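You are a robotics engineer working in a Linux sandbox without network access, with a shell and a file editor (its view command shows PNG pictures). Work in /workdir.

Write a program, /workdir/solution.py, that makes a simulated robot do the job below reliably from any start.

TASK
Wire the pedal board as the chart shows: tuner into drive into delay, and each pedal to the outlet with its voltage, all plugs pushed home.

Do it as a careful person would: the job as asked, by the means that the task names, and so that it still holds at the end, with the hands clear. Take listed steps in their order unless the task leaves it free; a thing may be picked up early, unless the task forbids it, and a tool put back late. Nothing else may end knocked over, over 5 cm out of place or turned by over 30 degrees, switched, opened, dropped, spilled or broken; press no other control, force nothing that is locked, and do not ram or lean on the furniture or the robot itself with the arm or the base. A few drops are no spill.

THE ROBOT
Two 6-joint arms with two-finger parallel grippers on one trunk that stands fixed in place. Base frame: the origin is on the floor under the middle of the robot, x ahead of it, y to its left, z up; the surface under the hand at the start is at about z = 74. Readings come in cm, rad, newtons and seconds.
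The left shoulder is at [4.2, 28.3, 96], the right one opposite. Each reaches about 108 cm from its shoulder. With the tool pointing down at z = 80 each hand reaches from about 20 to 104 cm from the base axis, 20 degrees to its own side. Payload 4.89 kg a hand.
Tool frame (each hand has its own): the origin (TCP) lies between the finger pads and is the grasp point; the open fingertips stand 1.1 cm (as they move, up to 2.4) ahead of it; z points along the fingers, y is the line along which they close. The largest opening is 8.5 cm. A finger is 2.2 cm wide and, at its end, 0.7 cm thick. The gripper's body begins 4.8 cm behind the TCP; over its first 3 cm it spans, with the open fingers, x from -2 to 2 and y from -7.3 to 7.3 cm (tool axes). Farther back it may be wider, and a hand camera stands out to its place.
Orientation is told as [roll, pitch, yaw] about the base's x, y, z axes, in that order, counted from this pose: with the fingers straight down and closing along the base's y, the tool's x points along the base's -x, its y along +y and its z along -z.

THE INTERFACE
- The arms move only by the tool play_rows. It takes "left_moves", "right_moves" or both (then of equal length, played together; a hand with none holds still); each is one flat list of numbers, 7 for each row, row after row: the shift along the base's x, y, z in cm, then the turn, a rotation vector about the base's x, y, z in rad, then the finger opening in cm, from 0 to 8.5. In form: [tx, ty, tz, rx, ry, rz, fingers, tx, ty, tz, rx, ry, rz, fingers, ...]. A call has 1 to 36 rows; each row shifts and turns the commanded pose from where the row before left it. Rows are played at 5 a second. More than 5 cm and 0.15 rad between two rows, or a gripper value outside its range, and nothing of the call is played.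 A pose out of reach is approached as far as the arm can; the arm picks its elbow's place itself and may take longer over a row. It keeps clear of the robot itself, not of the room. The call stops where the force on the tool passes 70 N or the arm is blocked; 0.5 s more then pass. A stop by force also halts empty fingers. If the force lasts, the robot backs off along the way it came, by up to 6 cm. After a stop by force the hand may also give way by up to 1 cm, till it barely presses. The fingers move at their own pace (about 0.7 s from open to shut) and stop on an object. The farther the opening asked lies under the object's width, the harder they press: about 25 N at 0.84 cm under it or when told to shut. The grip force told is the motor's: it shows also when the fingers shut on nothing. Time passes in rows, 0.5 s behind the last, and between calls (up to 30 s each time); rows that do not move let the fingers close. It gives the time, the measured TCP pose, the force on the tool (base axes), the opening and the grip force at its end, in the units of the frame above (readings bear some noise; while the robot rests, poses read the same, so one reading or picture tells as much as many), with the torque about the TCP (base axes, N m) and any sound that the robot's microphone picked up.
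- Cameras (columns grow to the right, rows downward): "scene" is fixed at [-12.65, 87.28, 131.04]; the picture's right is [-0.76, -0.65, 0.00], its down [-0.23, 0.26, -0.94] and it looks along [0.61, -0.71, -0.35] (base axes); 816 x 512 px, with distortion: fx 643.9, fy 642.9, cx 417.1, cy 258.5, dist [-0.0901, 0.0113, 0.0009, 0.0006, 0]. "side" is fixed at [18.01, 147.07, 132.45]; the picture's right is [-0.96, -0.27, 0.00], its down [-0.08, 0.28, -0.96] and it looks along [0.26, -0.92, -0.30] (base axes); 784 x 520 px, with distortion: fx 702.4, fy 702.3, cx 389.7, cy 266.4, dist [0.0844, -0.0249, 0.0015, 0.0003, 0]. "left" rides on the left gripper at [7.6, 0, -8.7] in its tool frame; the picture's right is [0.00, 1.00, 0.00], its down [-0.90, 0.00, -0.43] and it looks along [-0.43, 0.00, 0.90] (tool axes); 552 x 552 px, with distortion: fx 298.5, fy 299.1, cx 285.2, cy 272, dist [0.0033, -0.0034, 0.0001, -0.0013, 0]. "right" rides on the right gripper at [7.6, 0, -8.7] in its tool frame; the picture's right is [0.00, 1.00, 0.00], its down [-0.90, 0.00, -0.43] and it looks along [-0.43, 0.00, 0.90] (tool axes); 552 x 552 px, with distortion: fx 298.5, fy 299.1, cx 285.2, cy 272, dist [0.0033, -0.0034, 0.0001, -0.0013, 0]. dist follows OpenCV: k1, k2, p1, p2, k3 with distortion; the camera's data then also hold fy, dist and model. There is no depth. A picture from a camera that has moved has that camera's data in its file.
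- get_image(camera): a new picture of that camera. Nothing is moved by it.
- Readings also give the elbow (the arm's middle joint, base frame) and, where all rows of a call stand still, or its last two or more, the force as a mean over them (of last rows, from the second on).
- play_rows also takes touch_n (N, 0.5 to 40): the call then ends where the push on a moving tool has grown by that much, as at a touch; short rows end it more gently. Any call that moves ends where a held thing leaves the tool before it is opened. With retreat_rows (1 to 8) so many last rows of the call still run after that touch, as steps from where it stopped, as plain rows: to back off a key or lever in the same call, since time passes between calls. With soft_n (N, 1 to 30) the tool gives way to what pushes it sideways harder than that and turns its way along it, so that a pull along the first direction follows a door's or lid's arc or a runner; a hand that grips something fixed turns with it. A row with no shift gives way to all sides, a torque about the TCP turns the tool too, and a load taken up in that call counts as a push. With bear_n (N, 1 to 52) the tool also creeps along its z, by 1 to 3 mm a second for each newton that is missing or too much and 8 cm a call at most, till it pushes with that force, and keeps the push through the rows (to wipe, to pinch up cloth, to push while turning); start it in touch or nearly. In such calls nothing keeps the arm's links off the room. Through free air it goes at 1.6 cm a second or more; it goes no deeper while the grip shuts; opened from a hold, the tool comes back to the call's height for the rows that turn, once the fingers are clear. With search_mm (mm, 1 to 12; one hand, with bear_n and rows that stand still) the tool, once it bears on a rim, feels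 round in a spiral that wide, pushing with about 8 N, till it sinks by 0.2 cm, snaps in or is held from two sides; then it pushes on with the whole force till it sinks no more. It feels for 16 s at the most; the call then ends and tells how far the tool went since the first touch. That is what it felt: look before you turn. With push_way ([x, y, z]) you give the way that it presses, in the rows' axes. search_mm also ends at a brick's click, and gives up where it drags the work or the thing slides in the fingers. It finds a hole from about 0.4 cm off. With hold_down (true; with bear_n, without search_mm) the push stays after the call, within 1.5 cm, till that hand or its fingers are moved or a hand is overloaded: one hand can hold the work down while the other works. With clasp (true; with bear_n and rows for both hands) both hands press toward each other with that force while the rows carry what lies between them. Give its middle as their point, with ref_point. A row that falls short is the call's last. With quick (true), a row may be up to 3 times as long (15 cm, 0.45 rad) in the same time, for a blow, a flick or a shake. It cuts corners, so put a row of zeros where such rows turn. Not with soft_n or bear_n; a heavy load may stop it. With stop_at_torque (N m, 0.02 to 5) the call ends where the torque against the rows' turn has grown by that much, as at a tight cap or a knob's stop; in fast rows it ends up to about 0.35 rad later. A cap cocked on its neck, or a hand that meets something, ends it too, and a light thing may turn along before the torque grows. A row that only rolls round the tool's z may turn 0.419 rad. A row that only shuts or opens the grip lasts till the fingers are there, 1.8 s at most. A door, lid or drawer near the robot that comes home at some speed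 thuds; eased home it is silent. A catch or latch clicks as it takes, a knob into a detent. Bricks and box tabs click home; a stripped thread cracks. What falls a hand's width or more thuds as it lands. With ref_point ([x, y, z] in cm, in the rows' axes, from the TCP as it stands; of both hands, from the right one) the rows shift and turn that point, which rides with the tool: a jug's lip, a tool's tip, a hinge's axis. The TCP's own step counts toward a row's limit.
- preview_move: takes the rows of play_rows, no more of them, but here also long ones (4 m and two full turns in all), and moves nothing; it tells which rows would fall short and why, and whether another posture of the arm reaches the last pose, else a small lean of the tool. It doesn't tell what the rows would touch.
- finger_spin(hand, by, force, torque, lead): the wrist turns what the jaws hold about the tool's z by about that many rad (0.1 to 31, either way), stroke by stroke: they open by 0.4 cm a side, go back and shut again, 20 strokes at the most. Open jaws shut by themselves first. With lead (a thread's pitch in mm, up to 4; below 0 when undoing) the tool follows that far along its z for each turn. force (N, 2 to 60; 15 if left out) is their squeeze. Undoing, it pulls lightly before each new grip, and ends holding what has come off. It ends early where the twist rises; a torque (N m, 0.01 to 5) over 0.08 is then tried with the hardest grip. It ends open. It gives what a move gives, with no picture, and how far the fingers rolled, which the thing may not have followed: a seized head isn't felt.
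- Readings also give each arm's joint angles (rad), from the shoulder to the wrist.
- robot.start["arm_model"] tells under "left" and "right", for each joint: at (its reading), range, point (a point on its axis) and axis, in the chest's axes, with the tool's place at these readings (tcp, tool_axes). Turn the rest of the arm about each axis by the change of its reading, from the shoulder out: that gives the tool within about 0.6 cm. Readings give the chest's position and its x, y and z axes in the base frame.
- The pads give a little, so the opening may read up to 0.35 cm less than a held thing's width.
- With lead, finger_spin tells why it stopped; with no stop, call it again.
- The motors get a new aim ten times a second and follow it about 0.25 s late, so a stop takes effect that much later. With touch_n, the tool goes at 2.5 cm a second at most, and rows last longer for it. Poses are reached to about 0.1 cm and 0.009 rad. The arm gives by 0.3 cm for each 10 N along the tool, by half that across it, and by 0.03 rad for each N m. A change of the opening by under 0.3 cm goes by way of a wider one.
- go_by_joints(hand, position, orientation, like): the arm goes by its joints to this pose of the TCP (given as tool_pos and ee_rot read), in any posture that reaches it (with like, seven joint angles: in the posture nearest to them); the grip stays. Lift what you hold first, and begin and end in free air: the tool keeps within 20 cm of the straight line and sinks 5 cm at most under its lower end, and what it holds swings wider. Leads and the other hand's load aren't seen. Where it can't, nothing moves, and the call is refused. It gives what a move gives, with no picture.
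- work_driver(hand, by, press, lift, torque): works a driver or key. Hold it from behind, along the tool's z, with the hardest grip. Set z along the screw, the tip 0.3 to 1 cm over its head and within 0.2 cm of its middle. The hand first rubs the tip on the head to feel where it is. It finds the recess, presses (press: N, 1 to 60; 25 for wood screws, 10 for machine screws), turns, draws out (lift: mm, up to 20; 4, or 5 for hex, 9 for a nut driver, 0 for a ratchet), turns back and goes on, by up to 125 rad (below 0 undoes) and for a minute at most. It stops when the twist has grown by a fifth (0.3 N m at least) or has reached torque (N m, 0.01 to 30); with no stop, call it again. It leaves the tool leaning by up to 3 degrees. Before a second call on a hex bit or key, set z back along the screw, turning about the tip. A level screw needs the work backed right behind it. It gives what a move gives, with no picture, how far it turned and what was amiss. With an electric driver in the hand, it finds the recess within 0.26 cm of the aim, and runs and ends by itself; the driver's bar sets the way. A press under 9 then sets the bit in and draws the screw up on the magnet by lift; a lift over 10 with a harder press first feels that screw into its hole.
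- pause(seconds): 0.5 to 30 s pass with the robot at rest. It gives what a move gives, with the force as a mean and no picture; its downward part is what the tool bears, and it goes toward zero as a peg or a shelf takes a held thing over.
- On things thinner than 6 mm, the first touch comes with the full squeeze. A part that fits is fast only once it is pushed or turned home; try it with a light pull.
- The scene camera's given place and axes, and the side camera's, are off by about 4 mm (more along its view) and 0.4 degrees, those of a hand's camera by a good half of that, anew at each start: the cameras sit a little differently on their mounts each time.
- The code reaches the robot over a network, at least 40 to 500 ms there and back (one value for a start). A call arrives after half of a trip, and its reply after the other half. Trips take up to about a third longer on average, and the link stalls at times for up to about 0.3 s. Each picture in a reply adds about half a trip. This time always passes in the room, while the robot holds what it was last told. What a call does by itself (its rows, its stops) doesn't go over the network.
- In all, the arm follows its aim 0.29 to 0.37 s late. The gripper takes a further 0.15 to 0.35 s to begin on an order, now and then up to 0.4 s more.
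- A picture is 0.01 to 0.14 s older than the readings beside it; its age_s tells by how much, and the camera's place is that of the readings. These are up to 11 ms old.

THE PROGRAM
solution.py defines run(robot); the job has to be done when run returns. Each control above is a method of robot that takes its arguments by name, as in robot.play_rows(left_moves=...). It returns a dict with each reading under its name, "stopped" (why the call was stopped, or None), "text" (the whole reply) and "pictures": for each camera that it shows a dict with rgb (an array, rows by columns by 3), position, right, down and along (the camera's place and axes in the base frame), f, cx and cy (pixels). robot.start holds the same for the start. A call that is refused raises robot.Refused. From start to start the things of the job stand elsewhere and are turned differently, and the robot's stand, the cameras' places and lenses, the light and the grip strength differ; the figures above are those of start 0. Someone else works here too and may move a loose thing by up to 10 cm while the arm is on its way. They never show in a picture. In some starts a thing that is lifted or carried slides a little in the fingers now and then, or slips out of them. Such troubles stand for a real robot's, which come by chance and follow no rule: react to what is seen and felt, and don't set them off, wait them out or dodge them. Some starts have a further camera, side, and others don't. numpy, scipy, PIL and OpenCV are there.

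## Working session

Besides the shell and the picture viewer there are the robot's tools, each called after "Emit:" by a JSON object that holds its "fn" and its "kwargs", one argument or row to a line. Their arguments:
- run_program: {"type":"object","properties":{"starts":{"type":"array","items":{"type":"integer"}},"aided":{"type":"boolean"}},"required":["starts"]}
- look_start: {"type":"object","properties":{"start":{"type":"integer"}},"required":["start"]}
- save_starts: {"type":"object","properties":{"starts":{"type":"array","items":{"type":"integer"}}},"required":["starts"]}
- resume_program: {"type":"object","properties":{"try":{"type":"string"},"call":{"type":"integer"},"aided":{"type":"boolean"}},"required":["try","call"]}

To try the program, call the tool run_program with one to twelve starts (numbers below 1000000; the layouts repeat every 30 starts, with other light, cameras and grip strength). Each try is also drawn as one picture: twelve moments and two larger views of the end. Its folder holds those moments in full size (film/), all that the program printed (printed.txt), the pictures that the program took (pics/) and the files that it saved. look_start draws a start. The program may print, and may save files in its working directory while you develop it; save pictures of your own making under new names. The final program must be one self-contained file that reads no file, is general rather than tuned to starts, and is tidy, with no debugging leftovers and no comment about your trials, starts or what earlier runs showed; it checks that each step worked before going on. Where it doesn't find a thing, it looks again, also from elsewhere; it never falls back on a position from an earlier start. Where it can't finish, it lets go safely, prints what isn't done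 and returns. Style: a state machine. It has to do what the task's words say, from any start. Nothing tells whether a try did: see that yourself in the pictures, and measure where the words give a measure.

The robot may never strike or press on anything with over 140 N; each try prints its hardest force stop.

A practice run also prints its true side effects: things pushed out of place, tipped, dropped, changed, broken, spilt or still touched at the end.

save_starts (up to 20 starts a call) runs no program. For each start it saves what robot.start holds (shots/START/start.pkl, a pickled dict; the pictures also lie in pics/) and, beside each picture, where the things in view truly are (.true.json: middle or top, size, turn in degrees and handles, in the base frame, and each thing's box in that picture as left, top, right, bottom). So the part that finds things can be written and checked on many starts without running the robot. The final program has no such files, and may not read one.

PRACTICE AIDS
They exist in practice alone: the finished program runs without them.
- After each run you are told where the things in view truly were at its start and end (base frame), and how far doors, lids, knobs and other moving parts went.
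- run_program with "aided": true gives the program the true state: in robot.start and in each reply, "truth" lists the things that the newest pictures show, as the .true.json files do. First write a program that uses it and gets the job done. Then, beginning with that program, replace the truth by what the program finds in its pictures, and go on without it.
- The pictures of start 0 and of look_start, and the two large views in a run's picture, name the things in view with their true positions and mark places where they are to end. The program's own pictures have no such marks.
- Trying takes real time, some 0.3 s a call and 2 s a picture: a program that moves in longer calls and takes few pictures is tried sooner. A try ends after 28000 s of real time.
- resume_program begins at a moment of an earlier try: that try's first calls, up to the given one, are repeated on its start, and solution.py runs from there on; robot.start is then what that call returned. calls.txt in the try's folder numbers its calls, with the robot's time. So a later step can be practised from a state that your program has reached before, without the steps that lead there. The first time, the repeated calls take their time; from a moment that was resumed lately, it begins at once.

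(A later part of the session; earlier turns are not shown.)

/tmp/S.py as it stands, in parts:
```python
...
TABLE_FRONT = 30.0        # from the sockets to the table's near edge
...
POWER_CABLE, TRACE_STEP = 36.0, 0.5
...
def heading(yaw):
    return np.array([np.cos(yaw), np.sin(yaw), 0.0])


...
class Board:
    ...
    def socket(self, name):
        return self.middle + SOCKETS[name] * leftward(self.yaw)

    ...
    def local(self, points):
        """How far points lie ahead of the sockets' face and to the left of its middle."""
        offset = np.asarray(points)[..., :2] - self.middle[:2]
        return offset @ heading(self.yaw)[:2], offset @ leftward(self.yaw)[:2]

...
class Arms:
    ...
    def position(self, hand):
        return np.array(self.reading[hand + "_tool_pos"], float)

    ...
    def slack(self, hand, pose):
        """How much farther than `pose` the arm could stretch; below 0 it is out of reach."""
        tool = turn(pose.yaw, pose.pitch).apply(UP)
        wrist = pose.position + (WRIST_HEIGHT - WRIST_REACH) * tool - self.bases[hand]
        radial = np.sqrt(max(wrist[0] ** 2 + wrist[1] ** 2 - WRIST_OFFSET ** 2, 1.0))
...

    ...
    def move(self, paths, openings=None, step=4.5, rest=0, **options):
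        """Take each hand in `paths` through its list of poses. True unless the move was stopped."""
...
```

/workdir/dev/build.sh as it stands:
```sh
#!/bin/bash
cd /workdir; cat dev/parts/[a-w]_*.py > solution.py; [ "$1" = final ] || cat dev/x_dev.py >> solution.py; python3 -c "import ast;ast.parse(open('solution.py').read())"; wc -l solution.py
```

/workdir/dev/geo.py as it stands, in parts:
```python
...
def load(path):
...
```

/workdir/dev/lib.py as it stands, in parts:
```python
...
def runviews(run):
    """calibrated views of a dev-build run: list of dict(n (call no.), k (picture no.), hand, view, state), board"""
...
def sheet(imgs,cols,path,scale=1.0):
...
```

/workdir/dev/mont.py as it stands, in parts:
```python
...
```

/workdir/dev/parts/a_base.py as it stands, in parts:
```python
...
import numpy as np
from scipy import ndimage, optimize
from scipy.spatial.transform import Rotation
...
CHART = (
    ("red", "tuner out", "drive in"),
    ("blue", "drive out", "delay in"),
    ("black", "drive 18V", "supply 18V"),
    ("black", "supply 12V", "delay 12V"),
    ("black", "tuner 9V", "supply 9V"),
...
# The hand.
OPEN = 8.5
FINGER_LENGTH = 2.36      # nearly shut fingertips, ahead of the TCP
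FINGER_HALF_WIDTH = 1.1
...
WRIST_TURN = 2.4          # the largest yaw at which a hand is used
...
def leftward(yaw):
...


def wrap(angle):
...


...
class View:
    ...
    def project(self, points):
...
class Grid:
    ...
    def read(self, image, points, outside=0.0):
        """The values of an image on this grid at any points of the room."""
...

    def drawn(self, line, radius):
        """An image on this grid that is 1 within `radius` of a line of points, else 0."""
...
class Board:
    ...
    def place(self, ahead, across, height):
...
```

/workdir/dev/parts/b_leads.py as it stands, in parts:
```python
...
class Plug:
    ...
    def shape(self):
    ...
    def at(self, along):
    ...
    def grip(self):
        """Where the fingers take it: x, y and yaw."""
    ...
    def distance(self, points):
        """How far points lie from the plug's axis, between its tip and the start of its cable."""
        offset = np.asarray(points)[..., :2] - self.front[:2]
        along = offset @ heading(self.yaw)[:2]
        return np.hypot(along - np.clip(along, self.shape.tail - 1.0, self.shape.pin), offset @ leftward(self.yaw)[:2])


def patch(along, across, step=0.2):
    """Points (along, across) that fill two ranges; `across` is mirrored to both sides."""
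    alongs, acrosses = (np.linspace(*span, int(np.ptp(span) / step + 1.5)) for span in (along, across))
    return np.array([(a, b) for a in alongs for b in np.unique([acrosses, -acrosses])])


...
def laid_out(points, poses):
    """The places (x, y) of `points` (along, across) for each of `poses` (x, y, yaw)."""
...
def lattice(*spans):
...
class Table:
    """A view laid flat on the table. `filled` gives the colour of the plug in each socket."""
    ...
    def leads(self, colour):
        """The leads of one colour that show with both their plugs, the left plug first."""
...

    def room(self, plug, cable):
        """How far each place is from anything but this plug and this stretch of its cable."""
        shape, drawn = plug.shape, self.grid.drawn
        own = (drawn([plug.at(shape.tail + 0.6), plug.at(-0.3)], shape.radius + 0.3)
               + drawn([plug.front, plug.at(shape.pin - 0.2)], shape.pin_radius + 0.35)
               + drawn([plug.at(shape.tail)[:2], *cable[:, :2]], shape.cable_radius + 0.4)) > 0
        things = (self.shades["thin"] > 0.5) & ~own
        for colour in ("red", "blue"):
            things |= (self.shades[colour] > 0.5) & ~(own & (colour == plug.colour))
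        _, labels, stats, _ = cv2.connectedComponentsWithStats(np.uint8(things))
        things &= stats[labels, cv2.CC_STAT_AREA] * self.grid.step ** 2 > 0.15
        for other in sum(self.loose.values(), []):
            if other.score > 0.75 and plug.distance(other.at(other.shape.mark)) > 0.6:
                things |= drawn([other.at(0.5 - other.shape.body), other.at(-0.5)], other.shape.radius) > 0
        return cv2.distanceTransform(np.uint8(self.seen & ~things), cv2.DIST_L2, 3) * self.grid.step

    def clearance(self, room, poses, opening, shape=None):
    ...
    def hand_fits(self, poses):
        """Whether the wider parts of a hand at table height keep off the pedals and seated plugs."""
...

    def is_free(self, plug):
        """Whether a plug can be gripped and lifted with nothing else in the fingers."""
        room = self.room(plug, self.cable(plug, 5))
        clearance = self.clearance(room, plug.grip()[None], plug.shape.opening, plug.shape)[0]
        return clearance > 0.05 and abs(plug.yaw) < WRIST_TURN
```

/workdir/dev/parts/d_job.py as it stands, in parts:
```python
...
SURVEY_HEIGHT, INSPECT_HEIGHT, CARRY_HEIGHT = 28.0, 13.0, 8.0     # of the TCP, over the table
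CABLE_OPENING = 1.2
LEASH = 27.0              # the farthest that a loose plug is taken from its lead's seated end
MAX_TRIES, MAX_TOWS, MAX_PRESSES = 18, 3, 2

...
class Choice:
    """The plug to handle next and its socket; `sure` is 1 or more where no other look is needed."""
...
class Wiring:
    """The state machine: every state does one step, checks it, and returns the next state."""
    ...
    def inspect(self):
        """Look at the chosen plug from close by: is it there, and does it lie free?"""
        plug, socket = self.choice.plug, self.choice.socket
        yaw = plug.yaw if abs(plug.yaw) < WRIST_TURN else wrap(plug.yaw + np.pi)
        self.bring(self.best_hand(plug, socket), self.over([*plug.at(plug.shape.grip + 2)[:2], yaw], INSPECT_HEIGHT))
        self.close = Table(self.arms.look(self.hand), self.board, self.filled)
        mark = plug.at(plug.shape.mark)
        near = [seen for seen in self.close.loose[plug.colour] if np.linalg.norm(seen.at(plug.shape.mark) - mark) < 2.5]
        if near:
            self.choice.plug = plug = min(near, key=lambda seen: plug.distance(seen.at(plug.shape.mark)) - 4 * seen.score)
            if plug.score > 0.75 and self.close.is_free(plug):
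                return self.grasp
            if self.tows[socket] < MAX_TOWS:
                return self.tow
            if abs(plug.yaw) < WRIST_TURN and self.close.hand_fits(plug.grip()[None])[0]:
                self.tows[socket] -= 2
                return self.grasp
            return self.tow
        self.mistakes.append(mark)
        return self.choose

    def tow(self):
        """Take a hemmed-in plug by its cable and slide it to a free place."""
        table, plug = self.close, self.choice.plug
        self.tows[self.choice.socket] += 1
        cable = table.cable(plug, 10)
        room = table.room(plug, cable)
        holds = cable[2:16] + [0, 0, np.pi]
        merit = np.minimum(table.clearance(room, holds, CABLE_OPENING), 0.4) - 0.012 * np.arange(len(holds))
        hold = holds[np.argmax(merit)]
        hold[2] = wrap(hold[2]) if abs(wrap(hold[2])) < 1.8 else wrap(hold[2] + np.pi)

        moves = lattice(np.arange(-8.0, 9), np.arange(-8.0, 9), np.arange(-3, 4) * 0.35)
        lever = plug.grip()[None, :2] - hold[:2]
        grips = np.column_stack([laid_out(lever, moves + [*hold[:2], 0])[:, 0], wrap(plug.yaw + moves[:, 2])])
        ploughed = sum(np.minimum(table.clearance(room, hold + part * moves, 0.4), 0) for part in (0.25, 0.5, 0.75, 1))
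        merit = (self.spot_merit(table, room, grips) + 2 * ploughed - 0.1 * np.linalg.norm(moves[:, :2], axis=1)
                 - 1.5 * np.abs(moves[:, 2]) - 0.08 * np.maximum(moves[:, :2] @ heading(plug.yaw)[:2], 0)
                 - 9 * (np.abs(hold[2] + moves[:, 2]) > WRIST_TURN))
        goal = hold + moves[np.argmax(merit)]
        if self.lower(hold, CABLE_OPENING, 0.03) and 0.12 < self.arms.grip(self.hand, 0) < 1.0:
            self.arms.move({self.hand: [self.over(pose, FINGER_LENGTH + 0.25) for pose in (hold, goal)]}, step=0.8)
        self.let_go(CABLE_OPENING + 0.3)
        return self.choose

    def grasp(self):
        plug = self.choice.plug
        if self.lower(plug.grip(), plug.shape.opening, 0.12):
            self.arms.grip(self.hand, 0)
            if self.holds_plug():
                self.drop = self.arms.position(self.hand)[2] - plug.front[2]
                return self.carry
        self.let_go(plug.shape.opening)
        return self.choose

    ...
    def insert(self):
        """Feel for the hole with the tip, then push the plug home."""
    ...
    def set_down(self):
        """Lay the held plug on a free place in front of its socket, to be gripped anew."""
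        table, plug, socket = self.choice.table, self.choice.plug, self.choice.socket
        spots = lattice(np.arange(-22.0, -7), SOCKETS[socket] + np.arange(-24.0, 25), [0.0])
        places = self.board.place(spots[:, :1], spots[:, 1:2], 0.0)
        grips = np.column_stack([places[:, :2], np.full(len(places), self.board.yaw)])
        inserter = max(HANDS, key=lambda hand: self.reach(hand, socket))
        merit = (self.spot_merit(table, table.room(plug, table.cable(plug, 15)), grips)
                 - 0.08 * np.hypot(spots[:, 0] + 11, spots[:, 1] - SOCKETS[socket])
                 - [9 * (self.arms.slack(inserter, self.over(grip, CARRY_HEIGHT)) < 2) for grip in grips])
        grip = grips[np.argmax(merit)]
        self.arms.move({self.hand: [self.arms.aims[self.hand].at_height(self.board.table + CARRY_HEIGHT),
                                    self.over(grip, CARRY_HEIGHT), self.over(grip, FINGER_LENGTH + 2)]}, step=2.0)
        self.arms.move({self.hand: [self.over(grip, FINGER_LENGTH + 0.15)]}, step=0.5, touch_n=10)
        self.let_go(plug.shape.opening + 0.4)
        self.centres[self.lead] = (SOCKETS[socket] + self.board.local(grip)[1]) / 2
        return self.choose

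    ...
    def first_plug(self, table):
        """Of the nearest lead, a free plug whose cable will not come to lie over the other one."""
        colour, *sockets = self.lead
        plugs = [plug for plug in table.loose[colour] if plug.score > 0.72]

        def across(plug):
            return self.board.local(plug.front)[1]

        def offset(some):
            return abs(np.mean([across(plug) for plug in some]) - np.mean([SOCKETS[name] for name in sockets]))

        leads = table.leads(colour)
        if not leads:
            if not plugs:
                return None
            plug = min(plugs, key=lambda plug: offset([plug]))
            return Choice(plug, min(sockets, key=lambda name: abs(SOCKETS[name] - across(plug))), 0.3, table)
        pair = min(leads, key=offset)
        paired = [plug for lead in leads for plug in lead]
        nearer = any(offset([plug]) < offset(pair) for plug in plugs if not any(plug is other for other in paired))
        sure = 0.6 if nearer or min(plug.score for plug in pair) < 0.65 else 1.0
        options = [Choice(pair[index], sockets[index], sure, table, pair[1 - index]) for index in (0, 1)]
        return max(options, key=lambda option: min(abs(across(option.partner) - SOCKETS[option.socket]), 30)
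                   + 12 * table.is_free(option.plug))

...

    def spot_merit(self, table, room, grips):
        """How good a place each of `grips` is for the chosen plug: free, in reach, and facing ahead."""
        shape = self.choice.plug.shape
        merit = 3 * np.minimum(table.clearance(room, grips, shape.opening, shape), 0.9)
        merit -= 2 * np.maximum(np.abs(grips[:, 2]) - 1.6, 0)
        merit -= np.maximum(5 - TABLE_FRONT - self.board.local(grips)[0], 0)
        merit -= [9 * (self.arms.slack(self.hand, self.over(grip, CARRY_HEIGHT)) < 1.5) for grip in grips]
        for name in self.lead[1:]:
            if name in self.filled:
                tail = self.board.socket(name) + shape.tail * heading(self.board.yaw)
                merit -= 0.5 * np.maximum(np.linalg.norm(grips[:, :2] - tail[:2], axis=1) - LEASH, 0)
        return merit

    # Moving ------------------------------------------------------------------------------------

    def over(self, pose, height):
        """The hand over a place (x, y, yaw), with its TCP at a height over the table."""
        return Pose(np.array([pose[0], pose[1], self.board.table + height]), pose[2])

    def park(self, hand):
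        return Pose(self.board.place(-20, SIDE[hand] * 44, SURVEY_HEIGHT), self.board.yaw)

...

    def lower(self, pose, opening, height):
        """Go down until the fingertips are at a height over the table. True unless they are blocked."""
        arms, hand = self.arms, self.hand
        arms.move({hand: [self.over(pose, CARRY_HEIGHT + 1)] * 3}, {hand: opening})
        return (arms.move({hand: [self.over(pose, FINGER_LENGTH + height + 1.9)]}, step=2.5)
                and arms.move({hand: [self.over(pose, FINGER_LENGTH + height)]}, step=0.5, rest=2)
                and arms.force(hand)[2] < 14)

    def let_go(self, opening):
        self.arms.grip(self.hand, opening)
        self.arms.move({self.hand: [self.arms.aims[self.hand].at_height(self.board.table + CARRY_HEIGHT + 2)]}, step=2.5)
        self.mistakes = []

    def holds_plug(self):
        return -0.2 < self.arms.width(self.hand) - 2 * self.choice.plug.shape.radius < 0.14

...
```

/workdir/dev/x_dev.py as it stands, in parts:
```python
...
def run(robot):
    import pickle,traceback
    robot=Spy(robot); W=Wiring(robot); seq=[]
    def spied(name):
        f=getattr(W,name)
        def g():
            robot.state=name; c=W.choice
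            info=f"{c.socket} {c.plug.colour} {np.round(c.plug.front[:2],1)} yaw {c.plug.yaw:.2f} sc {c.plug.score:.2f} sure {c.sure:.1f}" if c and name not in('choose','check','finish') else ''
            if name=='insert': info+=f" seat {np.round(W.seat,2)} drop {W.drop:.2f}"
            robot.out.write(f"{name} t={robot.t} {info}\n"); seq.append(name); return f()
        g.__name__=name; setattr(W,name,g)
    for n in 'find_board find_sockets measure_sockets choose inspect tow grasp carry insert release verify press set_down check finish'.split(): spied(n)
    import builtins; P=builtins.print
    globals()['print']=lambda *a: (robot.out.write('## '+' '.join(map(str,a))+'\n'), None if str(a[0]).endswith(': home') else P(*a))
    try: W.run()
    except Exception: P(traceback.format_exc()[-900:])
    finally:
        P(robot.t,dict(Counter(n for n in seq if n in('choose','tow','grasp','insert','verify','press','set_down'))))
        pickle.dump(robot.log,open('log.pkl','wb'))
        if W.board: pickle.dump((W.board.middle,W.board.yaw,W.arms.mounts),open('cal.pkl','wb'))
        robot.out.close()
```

View /workdir/dev/m1.png

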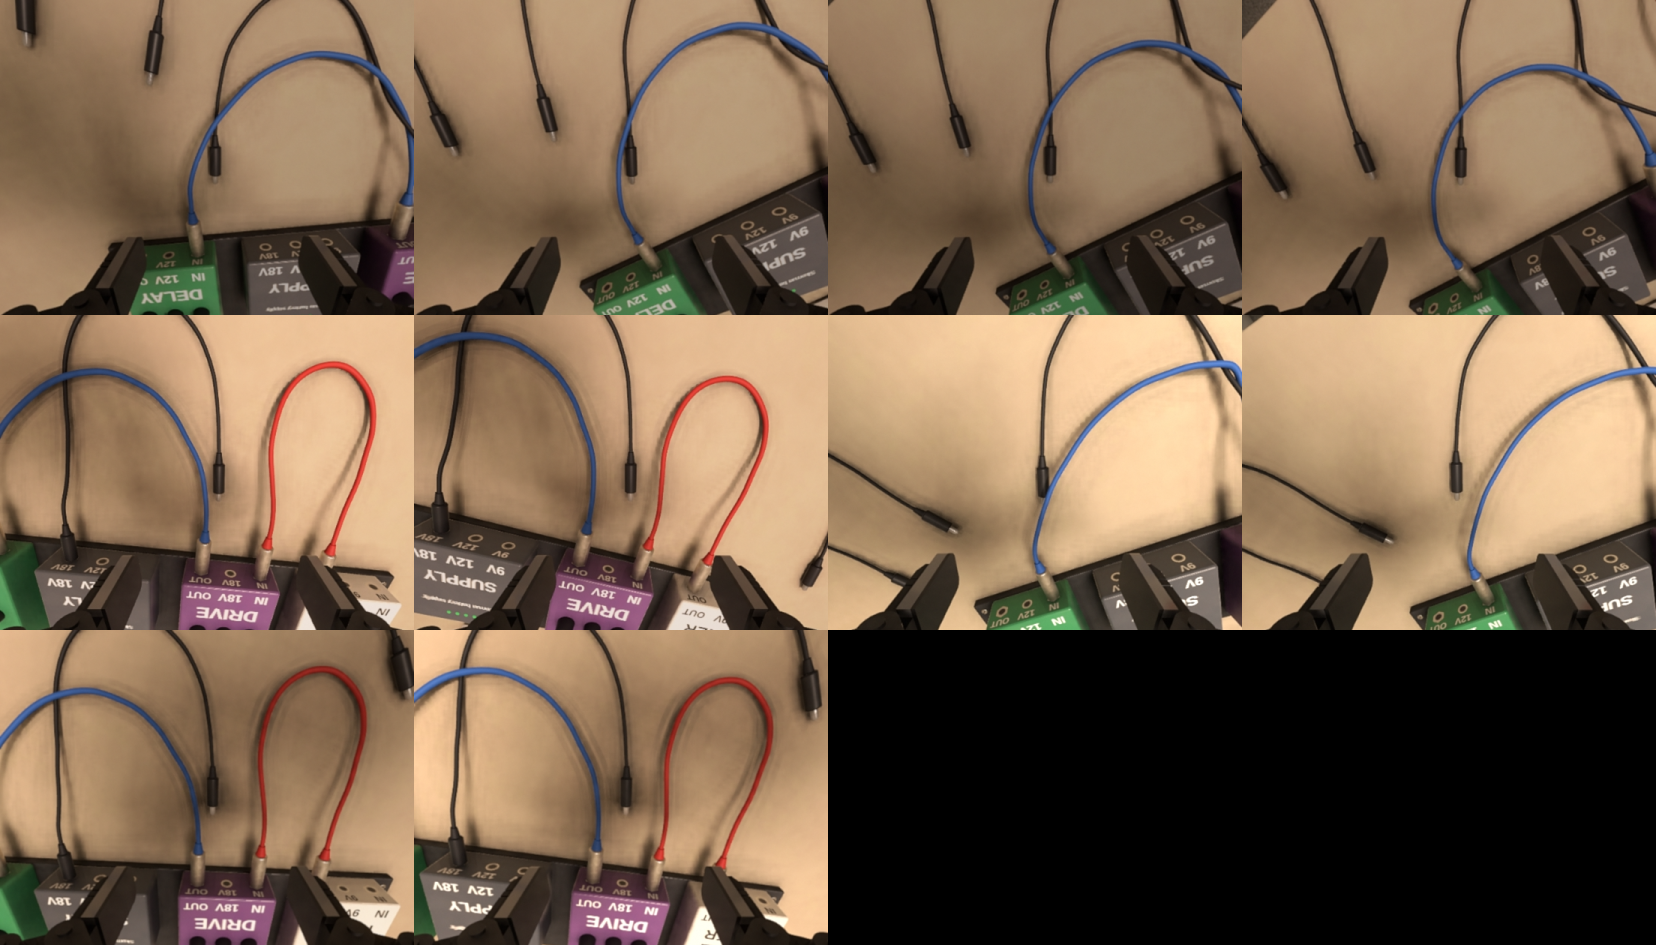

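```bash
cd /workdir && python3 - <<'E'
p='dev/parts/d_job.py'; s=open(p).read()
a=s.index('    def tow(self):'); b=s.index('    def grasp(self):')
s=s[:a]+'''    def tow(self):
        """Take a hemmed-in plug by its cable and slide it to a free place."""
        table, plug = self.close, self.choice.plug
        self.tows[self.choice.socket] += 1
        cable = table.cable(plug, 22)
        room = table.room(plug, cable)
        hold = table.hold(plug.colour, cable[2:], room)
        if hold is not None:
            moves = self.slides(table, room, hold)
            merit = (np.min([self.spot_merit(table, room, grips) for grips in plug.towed(hold, moves)], axis=0)
                     + self.slide_merit(table, room, hold, moves))
            self.drag(hold, hold + moves[np.argmax(merit)], 0.25)
        return self.choose

'''+s[b:]
a=s.index('    def lower(self'); b=s.index('    def let_go(self')
s=s[:a]+'''    def lower(self, pose, opening, height):
        """Go down until the fingertips are at a height over the table. True unless they are blocked."""
        arms, hand, goal = self.arms, self.hand, self.over(pose, FINGER_LENGTH + height)
        return (arms.move({hand: [self.over(pose, CARRY_HEIGHT + 1)] * 3}, {hand: opening})
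                and (arms.move({hand: [goal]}, step=0.5, rest=2, touch_n=10)
                     or arms.position(hand)[2] - goal.position[2] < 0.3))

    def drag(self, hold, goal, height):
        """Pinch a cable at `hold` and take it to `goal`, with the fingertips at a height over the table."""
        if self.lower(hold, CABLE_OPENING, 0.03) and 0.12 < self.arms.grip(self.hand, 0) < 1.0:
            path = [self.over(pose, FINGER_LENGTH + height) for pose in (hold, goal)]
            self.arms.move({self.hand: path + [self.over(goal, FINGER_LENGTH + 0.25)]}, step=0.5, touch_n=8)
        self.let_go(CABLE_OPENING + 0.3)

'''+s[b:]
s=s.replace('''    # Moving ------''','''    def slides(self, table, room, hold):
        """The shifts and turns that the hand can make along the table from `hold`."""
        moves = lattice(np.arange(-12.0, 13), np.arange(-12.0, 13), np.arange(-3, 4) * 0.35)
        possible = np.abs(hold[2] + moves[:, 2]) < WRIST_TURN
        for part in np.linspace(0.2, 1, 5):
            possible &= table.hand_fits(hold + part * moves)
        possible &= [self.arms.slack(self.hand, self.over(hold + move, FINGER_LENGTH)) > 1 for move in moves]
        return moves[possible | ~moves.any(axis=1)]

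    def slide_merit(self, table, room, hold, moves):
        """Less for longer slides, and for those that plough through other leads."""
        ploughed = sum(np.minimum(table.clearance(room, hold + part * moves, 0.4), 0) for part in np.linspace(0.2, 1, 5))
        return 1.6 * ploughed - 0.1 * np.linalg.norm(moves[:, :2], axis=1) - 1.5 * np.abs(moves[:, 2])

    # Moving ------''')
s=s.replace("+ 12 * table.is_free(option.plug))","+ 40 * table.is_free(option.plug))")
s=s.replace("shape.opening, shape), 0.9)","shape.opening, shape), 1.2)")
open(p,'w').write(s)

p='dev/parts/b_leads.py'; s=open(p).read()
s=s.replace('''def patch(along''','''    def towed(self, hold, moves):
        """Its grip after `moves` of a hold on its cable: if the cable is stiff, and if it trails."""
        lever = self.grip()[:2] - hold[:2]
        ends = hold[:2] + moves[:, :2]
        stiff = np.column_stack([laid_out(lever[None], moves + [*hold[:2], 0])[:, 0], moves[:, 2]])
        back = self.grip()[:2] - ends
        shortened = np.minimum(np.linalg.norm(lever) / np.maximum(np.linalg.norm(back, axis=1), 0.1), 1)
        trailing = np.column_stack([ends + shortened[:, None] * back,
                                    wrap(np.arctan2(back[:, 1], back[:, 0]) - np.arctan2(lever[1], lever[0]))])
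        limp = np.clip((np.linalg.norm(lever) - self.shape.grip + self.shape.tail - 2) / 5, 0, 1)
        return [np.column_stack([grips[:, :2], wrap(self.yaw + grips[:, 2])])
                for grips in (stiff + share * limp * (trailing - stiff) for share in (0.4, 1.0))]


def patch(along''',1).replace("offset @ leftward(self.yaw)[:2])\n\n\n    def towed","offset @ leftward(self.yaw)[:2])\n\n    def towed")
s=s.replace('''    def is_free(self, plug):''','''    def hold(self, colour, cable, room):
        """The first good place (x, y, yaw) along a cable for the fingers to pinch it, or None."""
        holds = np.column_stack([cable[:, :2], wrap(cable[:, 2] + np.pi)])
        holds[:, 2] = np.where(np.abs(holds[:, 2]) < 1.8, holds[:, 2], wrap(holds[:, 2] + np.pi))
        clearance = self.clearance(room, holds, CABLE_OPENING)
        usable = (clearance > -0.6) & (self.grid.read(ndimage.maximum_filter(self.shades[colour], 3), holds) > 0.5)
        merit = np.minimum(clearance, 0.3) - 0.02 * np.arange(len(holds))
        return holds[usable][np.argmax(merit[usable])] if usable.any() else None

    def is_free(self, plug):''')
open(p,'w').write(s)
p='dev/parts/d_job.py'; s=open(p).read(); s=s.replace("CABLE_OPENING = 1.2\n",""); open(p,'w').write(s)
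p='dev/parts/a_base.py'; s=open(p).read(); s=s.replace("OPEN = 8.5\n","OPEN, CABLE_OPENING = 8.5, 1.2\n"); open(p,'w').write(s)
E
cat > dev/t12.py <<'E'
# dry run of tow on logged inspect views
import sys,re,time; sys.path.insert(0,'/workdir/dev')
from lib import *
class Fake:
    def __init__(s,run):
        s.start=pickle.load(open('/workdir/shots/%d/start.pkl'%(int(run.split('start')[1])%20),'rb'))
def context(run,k):
    V,b=runviews(run); L=open(f'/workdir/runs/{run}/trace.txt').read().split('\n'); filled={}
    col={n:l[0] for l in CHART for n in l[1:]}
    for i,l in enumerate(L):
        m=re.match(r'## (.*): home',l)
        if m: filled[m.group(1)]=col[m.group(1)]
        if re.search(rf'#{k} ',l): break
    m=re.match(r'\w+ t=\S+ (\w+ \w+) (\w+) \[(.*?)\] yaw (\S+)',L[i+1]) or re.match(r'\w+ t=\S+ (\w+ \w+) (\w+) \[(.*?)\] yaw (\S+)',L[i-2])
    W=Wiring(Fake(run)); W.board=b; W.filled=filled; W.hand=V[k-1]['hand']; W.close=Table(V[k-1]['view'],b,filled)
    xy=np.array(m.group(3).split(),float); plug=min(W.close.loose[m.group(2)],key=lambda p:np.linalg.norm(p.front[:2]-xy))
    sv=[v for v in V[:k] if v['state']=='choose'][-1]
    W.lead=next(l for l in CHART if m.group(1) in l); W.choice=Choice(plug,m.group(1),1,Table(sv['view'],b,filled))
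    return W
def draw(W,hold,goal,extra=()):
    v=W.close.view; im=v.rgb.copy(); z=W.board.table+0.3
    P=lambda p: tuple(int(x) for x in v.project([p[0],p[1],z]))
    if hold is not None:
        for p,c in((hold,(0,255,0)),(goal,(0,255,255))):
            q=laid_out(np.array([[-1.1,-1.3],[1.1,-1.3],[1.1,1.3],[-1.1,1.3]]),p[None])[0]; cv2.polylines(im,[np.int32([P(x) for x in q])],True,c,1)
        cv2.arrowedLine(im,P(hold),P(goal),(0,255,0),1)
    for line in extra: cv2.polylines(im,[np.int32([P(x) for x in line])],False,(255,0,255),1)
    return im[:440]
if __name__=='__main__':
    ims=[]
    for a in sys.argv[1:]:
        run,ks=a.split(':')
        for k in map(int,ks.split(',')):
            W=context(run,k); got=[None,None]
            def drag(h,g,z): got[:]=h,g
            W.drag=drag; t=time.time(); W.tow(); h,g=got; ex=[]
            if h is not None:
                for gr in W.choice.plug.towed(h,(g-h)[None]): ex.append(laid_out(np.array([[-2.2,0],[2.5,0]]),gr)[0])
            print(run,k,None if h is None else np.round(g-h,2),round(time.time()-t,1)); ims.append(draw(W,h,g,ex))
    sheet(ims,4,'/workdir/dev/m1.png',0.8)
E
grep -B1 '^tow' runs/005_start{0,1,4}/trace.txt | grep -o 'start[0-9]*\|#[0-9]*' | paste -sd' '; OMP_NUM_THREADS=1 python3 dev/t12.py 005_start12:16,18,20,35,37,39,51,64
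```

```text
start0 #28 start0 start1 #28 start1 start4 #28 start4
005_start12 16 [-4.  4.  0.] 1.3
005_start12 18 [-2.  2.  0.] 1.3
005_start12 20 [  8. -10.   0.] 1.3
005_start12 35 [-2.  9.  0.] 1.2
005_start12 37 [8. 8. 0.] 1.2
005_start12 39 [0.  4.  0.7] 1.2
005_start12 51 [-6.  1.  0.] 1.0
005_start12 64 [-5.  0.  0.] 1.0
```

View /workdir/dev/m1.png

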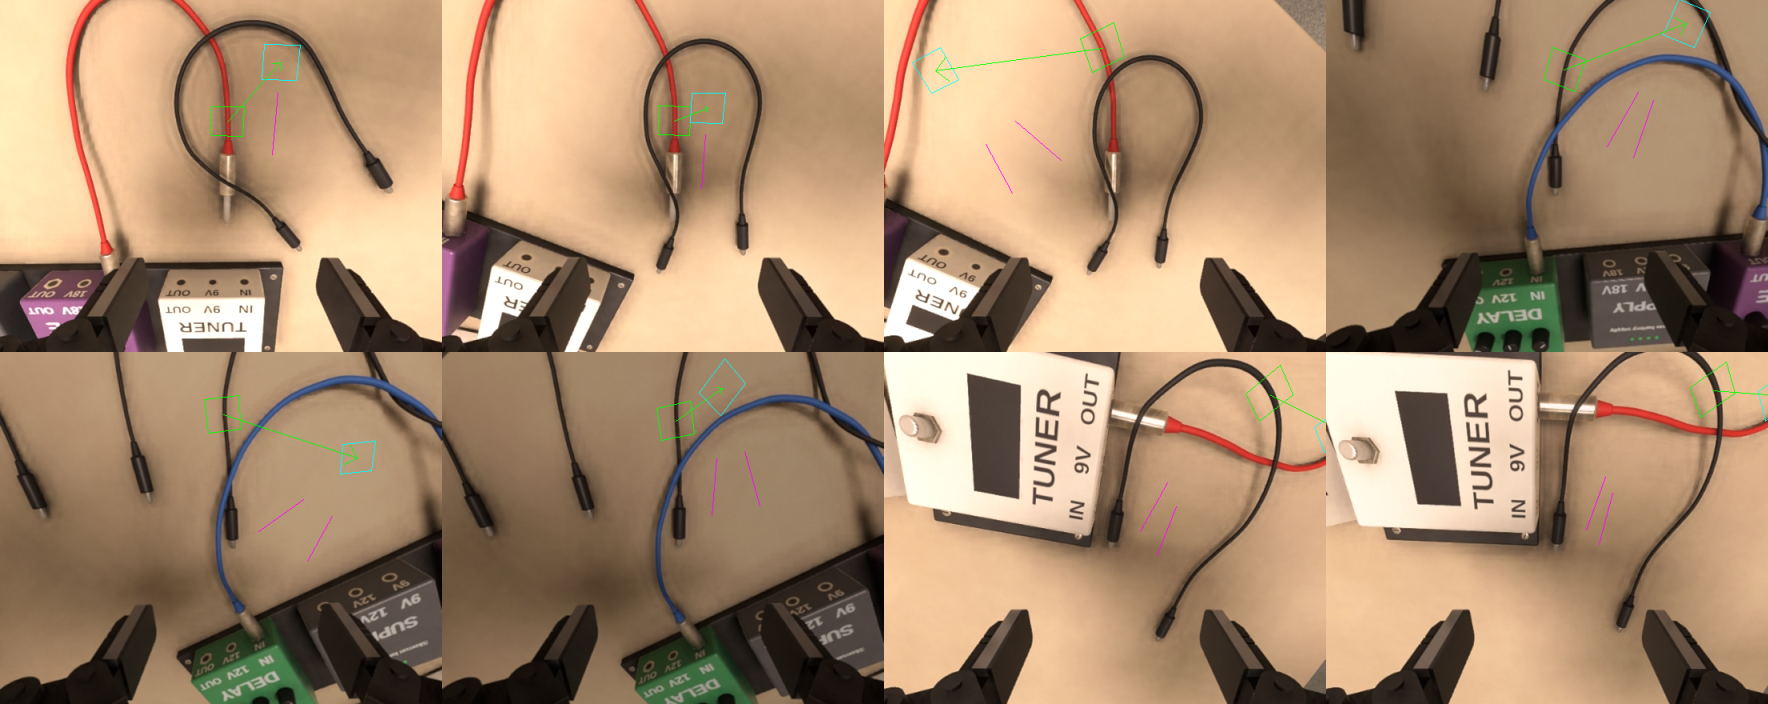

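```bash
cd /workdir && python3 - <<'E'
p='dev/parts/d_job.py'; s=open(p).read()
a=s.index('    def tow(self):'); b=s.index('    def grasp(self):')
s=s[:a]+'''    def uncover(self):
        """If another loose lead lies across the plug, take it by its cable and move it off."""
        survey, plug = self.choice.table, self.choice.plug
        other, cable = survey.crosser(plug)
        if other is None:
            return self.tow
        cable = self.close.centred(other.colour, cable)
        order = np.argsort(np.abs(np.arange(len(cable)) - np.argmin(plug.distance(cable))))
        hold = self.close.hold(other.colour, cable[order], self.close.room(other, cable, plug))
        if hold is None:
            return self.tow
        self.tows[self.choice.socket] += 1
        room, moves = survey.room(other, cable, plug), self.slides(survey, hold)
        moves = moves[moves[:, 2] == 0]
        line = np.vstack([[other.at(along)[:2] for along in np.arange(other.shape.pin, other.shape.tail, -TRACE_STEP)],
                          cable[:, :2]])
        arc = TRACE_STEP * np.abs(np.arange(len(line)) - np.argmin(np.linalg.norm(line - hold[:2], axis=1)))
        apart = np.min([plug.distance(line + share[:, None] * moves[:, None, :2]).min(axis=1)
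                        for share in (np.maximum(1 - arc / 25, 0.3), np.ones(len(line)))], axis=0)
        merit = (3 * np.minimum(apart, 3.5) + 2 * np.minimum(survey.clearance(room, hold + moves, CABLE_OPENING), 0)
                 + 0.5 * self.spot_merit(survey, room, other, other.towed(hold, moves)[0])
                 - 0.1 * np.linalg.norm(moves, axis=1))
        self.drag(hold, hold + moves[np.argmax(merit)], 1.8)
        return self.choose

    def tow(self):
        """Take a hemmed-in plug by its cable and slide it to a free place."""
        survey, plug = self.choice.table, self.choice.plug
        self.tows[self.choice.socket] += 1
        cable = self.close.cable(plug, 22)
        hold = self.close.hold(plug.colour, cable[2:], self.close.room(plug, cable))
        if hold is not None:
            room, moves = survey.room(plug, survey.cable(plug, 22)), self.slides(survey, hold)
            ploughed = sum(np.minimum(survey.clearance(room, hold + part * moves, 0.4), 0) for part in PARTS_OF_A_SLIDE)
            merit = (np.min([self.spot_merit(survey, room, plug, grips) for grips in plug.towed(hold, moves)], axis=0)
                     + 1.5 * ploughed - 0.1 * np.linalg.norm(moves[:, :2], axis=1) - 1.5 * np.abs(moves[:, 2]))
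            self.drag(hold, hold + moves[np.argmax(merit)], 0.25)
        return self.choose

'''+s[b:]
a=s.index('    def spot_merit('); b=s.index('    # Moving ------')
s=s[:a]+'''    def spot_merit(self, table, room, plug, grips):
        """How good a place each of `grips` is for a plug: free, in reach, and facing ahead."""
        shape = plug.shape
        behind = np.column_stack([laid_out(np.array([[shape.tail - shape.grip - 2, 0]]), grips)[:, 0], grips[:, 2]])
        merit = 3 * np.minimum(table.clearance(room, grips, shape.opening, shape), 1.2)
        merit += np.clip(table.clearance(room, behind, 0.0), -1, 0.5)
        merit -= 2 * np.maximum(np.abs(grips[:, 2]) - 1.6, 0)
        merit -= np.maximum(5 - TABLE_FRONT - self.board.local(grips)[0], 0)
        merit -= [9 * (self.arms.slack(self.hand, self.over(grip, CARRY_HEIGHT)) < 1.5) for grip in grips]
        for name in self.lead[1:]:
            if name in self.filled and plug is self.choice.plug:
                tail = self.board.socket(name) + shape.tail * heading(self.board.yaw)
                merit -= 0.5 * np.maximum(np.linalg.norm(grips[:, :2] - tail[:2], axis=1) - LEASH, 0)
        return merit

    def slides(self, table, hold):
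        """The shifts and turns that the hand can make along the table from `hold`."""
        moves = lattice(np.arange(-12.0, 13), np.arange(-12.0, 13), np.arange(-3, 4) * 0.35)
        possible = np.abs(hold[2] + moves[:, 2]) < WRIST_TURN
        for part in PARTS_OF_A_SLIDE:
            possible &= table.hand_fits(hold + part * moves)
        possible &= [self.arms.slack(self.hand, self.over(hold + move, FINGER_LENGTH)) > 1 for move in moves]
        return moves[possible | ~moves.any(axis=1)]

'''+s[b:]
s=s.replace("table.room(plug, table.cable(plug, 15)), grips)","table.room(plug, table.cable(plug, 15)), plug, grips)")
s=s.replace("MAX_TRIES, MAX_TOWS, MAX_PRESSES = 18, 3, 2","PARTS_OF_A_SLIDE = np.linspace(0.125, 1, 8)\nMAX_TRIES, MAX_TOWS, MAX_PRESSES = 18, 4, 2")
s=s.replace('''            if self.tows[socket] < MAX_TOWS:
                return self.tow
            if abs(plug.yaw) < WRIST_TURN and self.close.hand_fits(plug.grip()[None])[0]:
                self.tows[socket] -= 2
                return self.grasp
            return self.tow
''','''            if self.tows[socket] >= MAX_TOWS and abs(plug.yaw) < WRIST_TURN and self.close.hand_fits(plug.grip()[None]):
                self.tows[socket] -= 2
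                return self.grasp
            return self.tow if self.tows[socket] % 3 == 2 else self.uncover
''')
open(p,'w').write(s)

p='dev/parts/b_leads.py'; s=open(p).read()
s=s.replace('''    def room(self, plug, cable):
        """How far each place is from anything but this plug and this stretch of its cable."""''','''    def crosser(self, plug):
        """The other loose plug whose cable soonest runs across this one, and that cable."""
        best = (POWER_CABLE, None, None)
        for other in sum(self.loose.values(), []):
            if other.score > 0.75 and 0.6 < plug.distance(other.at(other.shape.mark)) < POWER_CABLE / 2:
                cable = self.cable(other, POWER_CABLE - 6)
                across = np.flatnonzero(plug.distance(cable) < plug.shape.radius + 0.3)
                if len(across) and TRACE_STEP * across[0] < min(best[0], POWER_CABLE / 2 + 4):
                    best = (TRACE_STEP * across[0], other, cable)
        return best[1:]

    def centred(self, colour, cable):
        """A cable known from another view, moved sideways to where this one shows it."""
        offsets = np.arange(-0.8, 0.81, 0.05)
        places = laid_out(lattice([0.0], offsets), cable)
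        shade = self.grid.read(cv2.GaussianBlur(self.shades[colour], (0, 0), 0.12 / self.grid.step), places)
        best = np.argmax(shade - 0.2 * np.abs(offsets), axis=1)
        return np.column_stack([places[np.arange(len(cable)), best], cable[:, 2]])

    def room(self, plug, cable, *known):
        """How far each place is from anything but this plug and this stretch of its cable."""''')
s=s.replace('''        for other in sum(self.loose.values(), []):
            if other.score > 0.75 and plug.distance(other.at(other.shape.mark)) > 0.6:
                things''','''        for other in [*known, *(other for plugs in self.loose.values() for other in plugs if other.score > 0.75)]:
            if plug.distance(other.at(other.shape.mark)) > 0.6:
                things''')
open(p,'w').write(s)
p='dev/x_dev.py'; s=open(p).read()
s=s.replace("inspect tow grasp","inspect uncover tow grasp").replace("('choose','tow',","('choose','uncover','tow',")
open(p,'w').write(s)
p='dev/t12.py'; s=open(p).read()
s=s.replace("W.tow(); h,g=got; ex=[]","r=W.uncover(); tow=r==W.tow; tow and W.tow(); h,g=got; ex=[]").replace("if h is not None:\n                for gr","if h is not None and tow:\n                for gr").replace("print(run,k,","print(run,k,'tow' if tow else 'uncover',")
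open(p,'w').write(s)
E
OMP_NUM_THREADS=1 python3 dev/t12.py 005_start12:16,18,20,35,37,39,51,64 005_start0:28 005_start1:28 005_start4:28
```

```text
005_start12 16 uncover [-9.  1.  0.] 0.7
005_start12 18 uncover [-3. -6.  0.] 0.7
005_start12 20 uncover [-4. -8.  0.] 0.7
005_start12 35 tow [-9.  0.  0.] 2.0
005_start12 37 tow [-8. -1.  0.] 2.1
005_start12 39 tow [-8. -1.  0.] 2.2
005_start12 51 tow [-5. -1.  0.] 1.6
005_start12 64 tow [-4. -2.  0.] 1.6
005_start0 28 tow [-3.  1.  0.] 1.5
005_start1 28 tow [-2. -2.  0.] 1.7
005_start4 28 tow [-3.  1.  0.] 1.7
```

View /workdir/dev/m1.png

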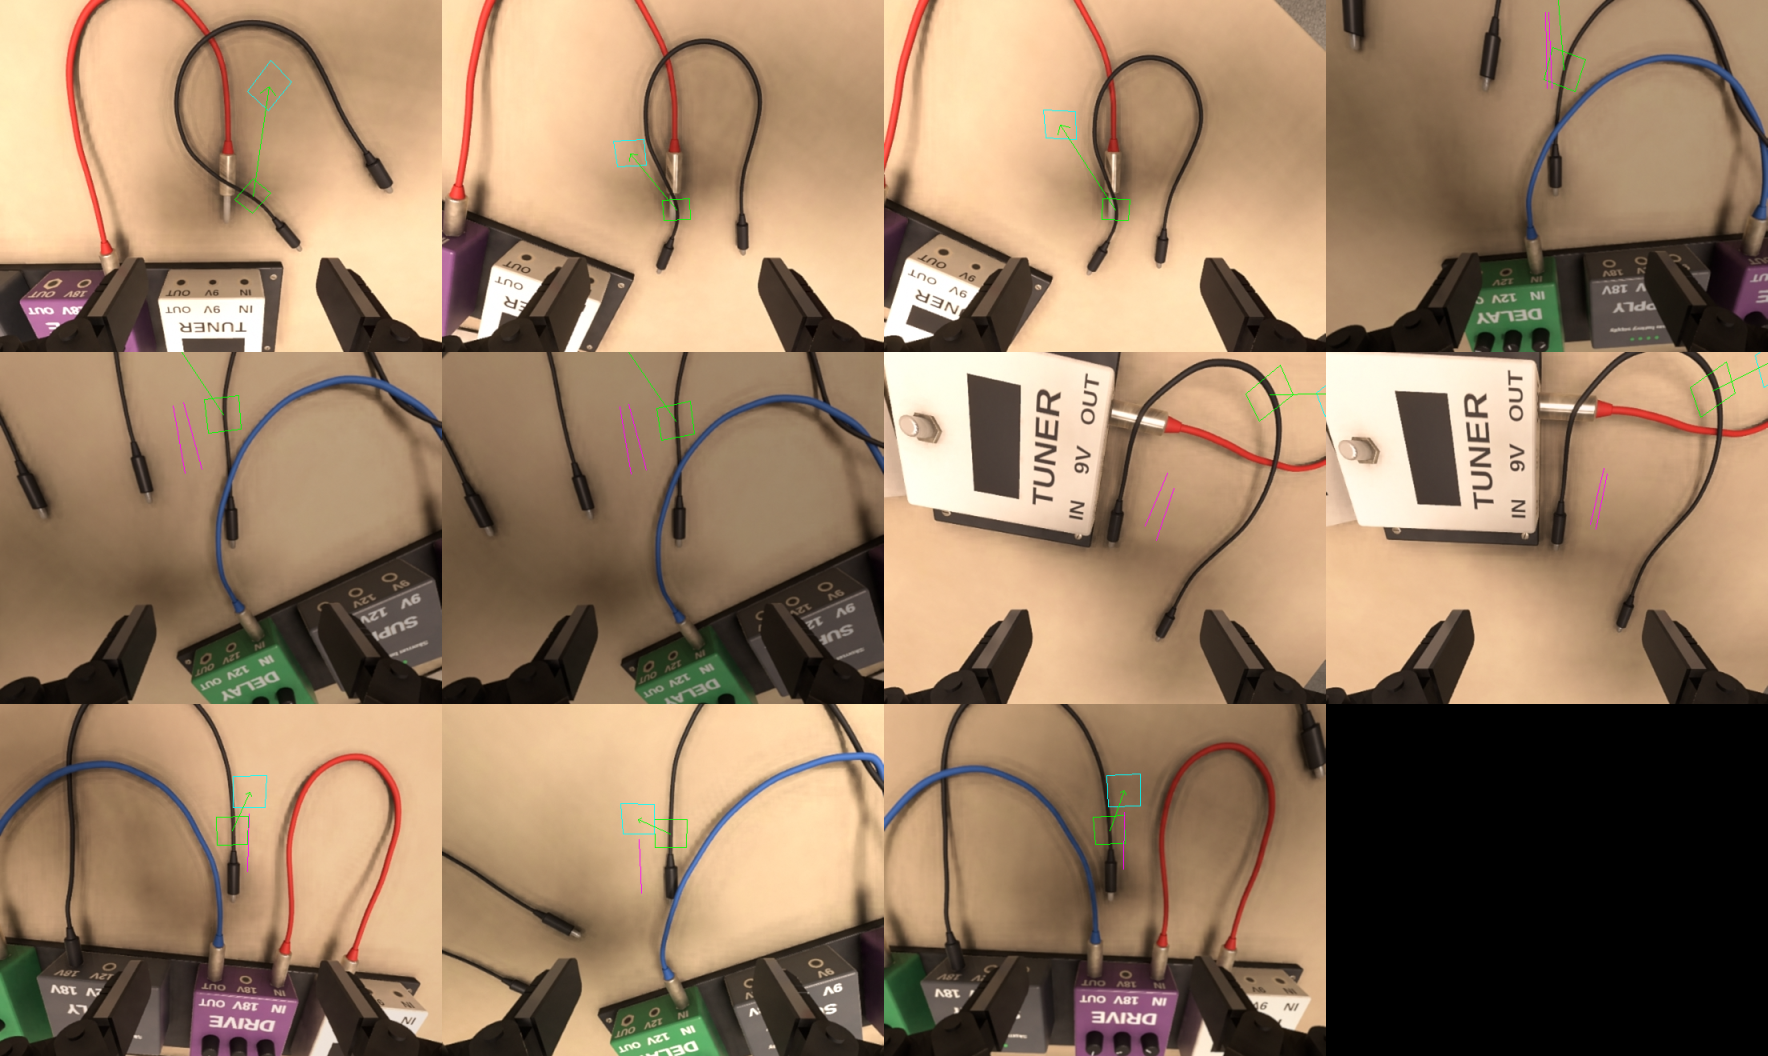

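```bash
cd /workdir && python3 - <<'E'
p='dev/parts/b_leads.py'; s=open(p).read()
s=s.replace('''other.at(-0.5)], other.shape.radius) > 0
''','''other.at(-0.5)], other.shape.radius) > 0
                things |= drawn([other.front, other.at(other.shape.pin - 0.2)], other.shape.pin_radius) > 0
''')
open(p,'w').write(s)
p='dev/parts/d_job.py'; s=open(p).read()
a=s.index("        apart = np.min([plug.distance(line"); b=s.index("        self.drag(hold, hold + moves[np.argmax(merit)], 1.8)")
s=s[:a]+'''        lines = np.concatenate([line + share[:, None] * moves[:, None, :2]
                                for share in (np.maximum(1 - arc / 25, 0.3), np.ones(len(line)))], axis=1)
        off_cable = spatial.KDTree(survey.cable(plug, 9)[:, :2]).query(lines)[0].min(axis=1)
        merit = (3 * np.minimum(plug.distance(lines).min(axis=1), 3.0) + np.minimum(off_cable, 2.0)
                 + 2 * np.minimum(survey.clearance(room, hold + moves, CABLE_OPENING), 0)
                 + 0.5 * self.spot_merit(survey, room, other, other.towed(hold, moves)[0])
                 - 0.1 * np.linalg.norm(moves, axis=1))
'''+s[b:]
open(p,'w').write(s)
p='dev/parts/a_base.py'; s=open(p).read(); s=s.replace("import ndimage, optimize","import ndimage, optimize, spatial"); open(p,'w').write(s)
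E
OMP_NUM_THREADS=1 python3 dev/t12.py 005_start12:16,18,20; dev/build.sh
```

```text
005_start12 16 uncover [ 2. 12.  0.] 0.8
005_start12 18 uncover [-4.  4.  0.] 0.8
005_start12 20 uncover [ 0. 10.  0.] 0.8
1345 solution.py
```

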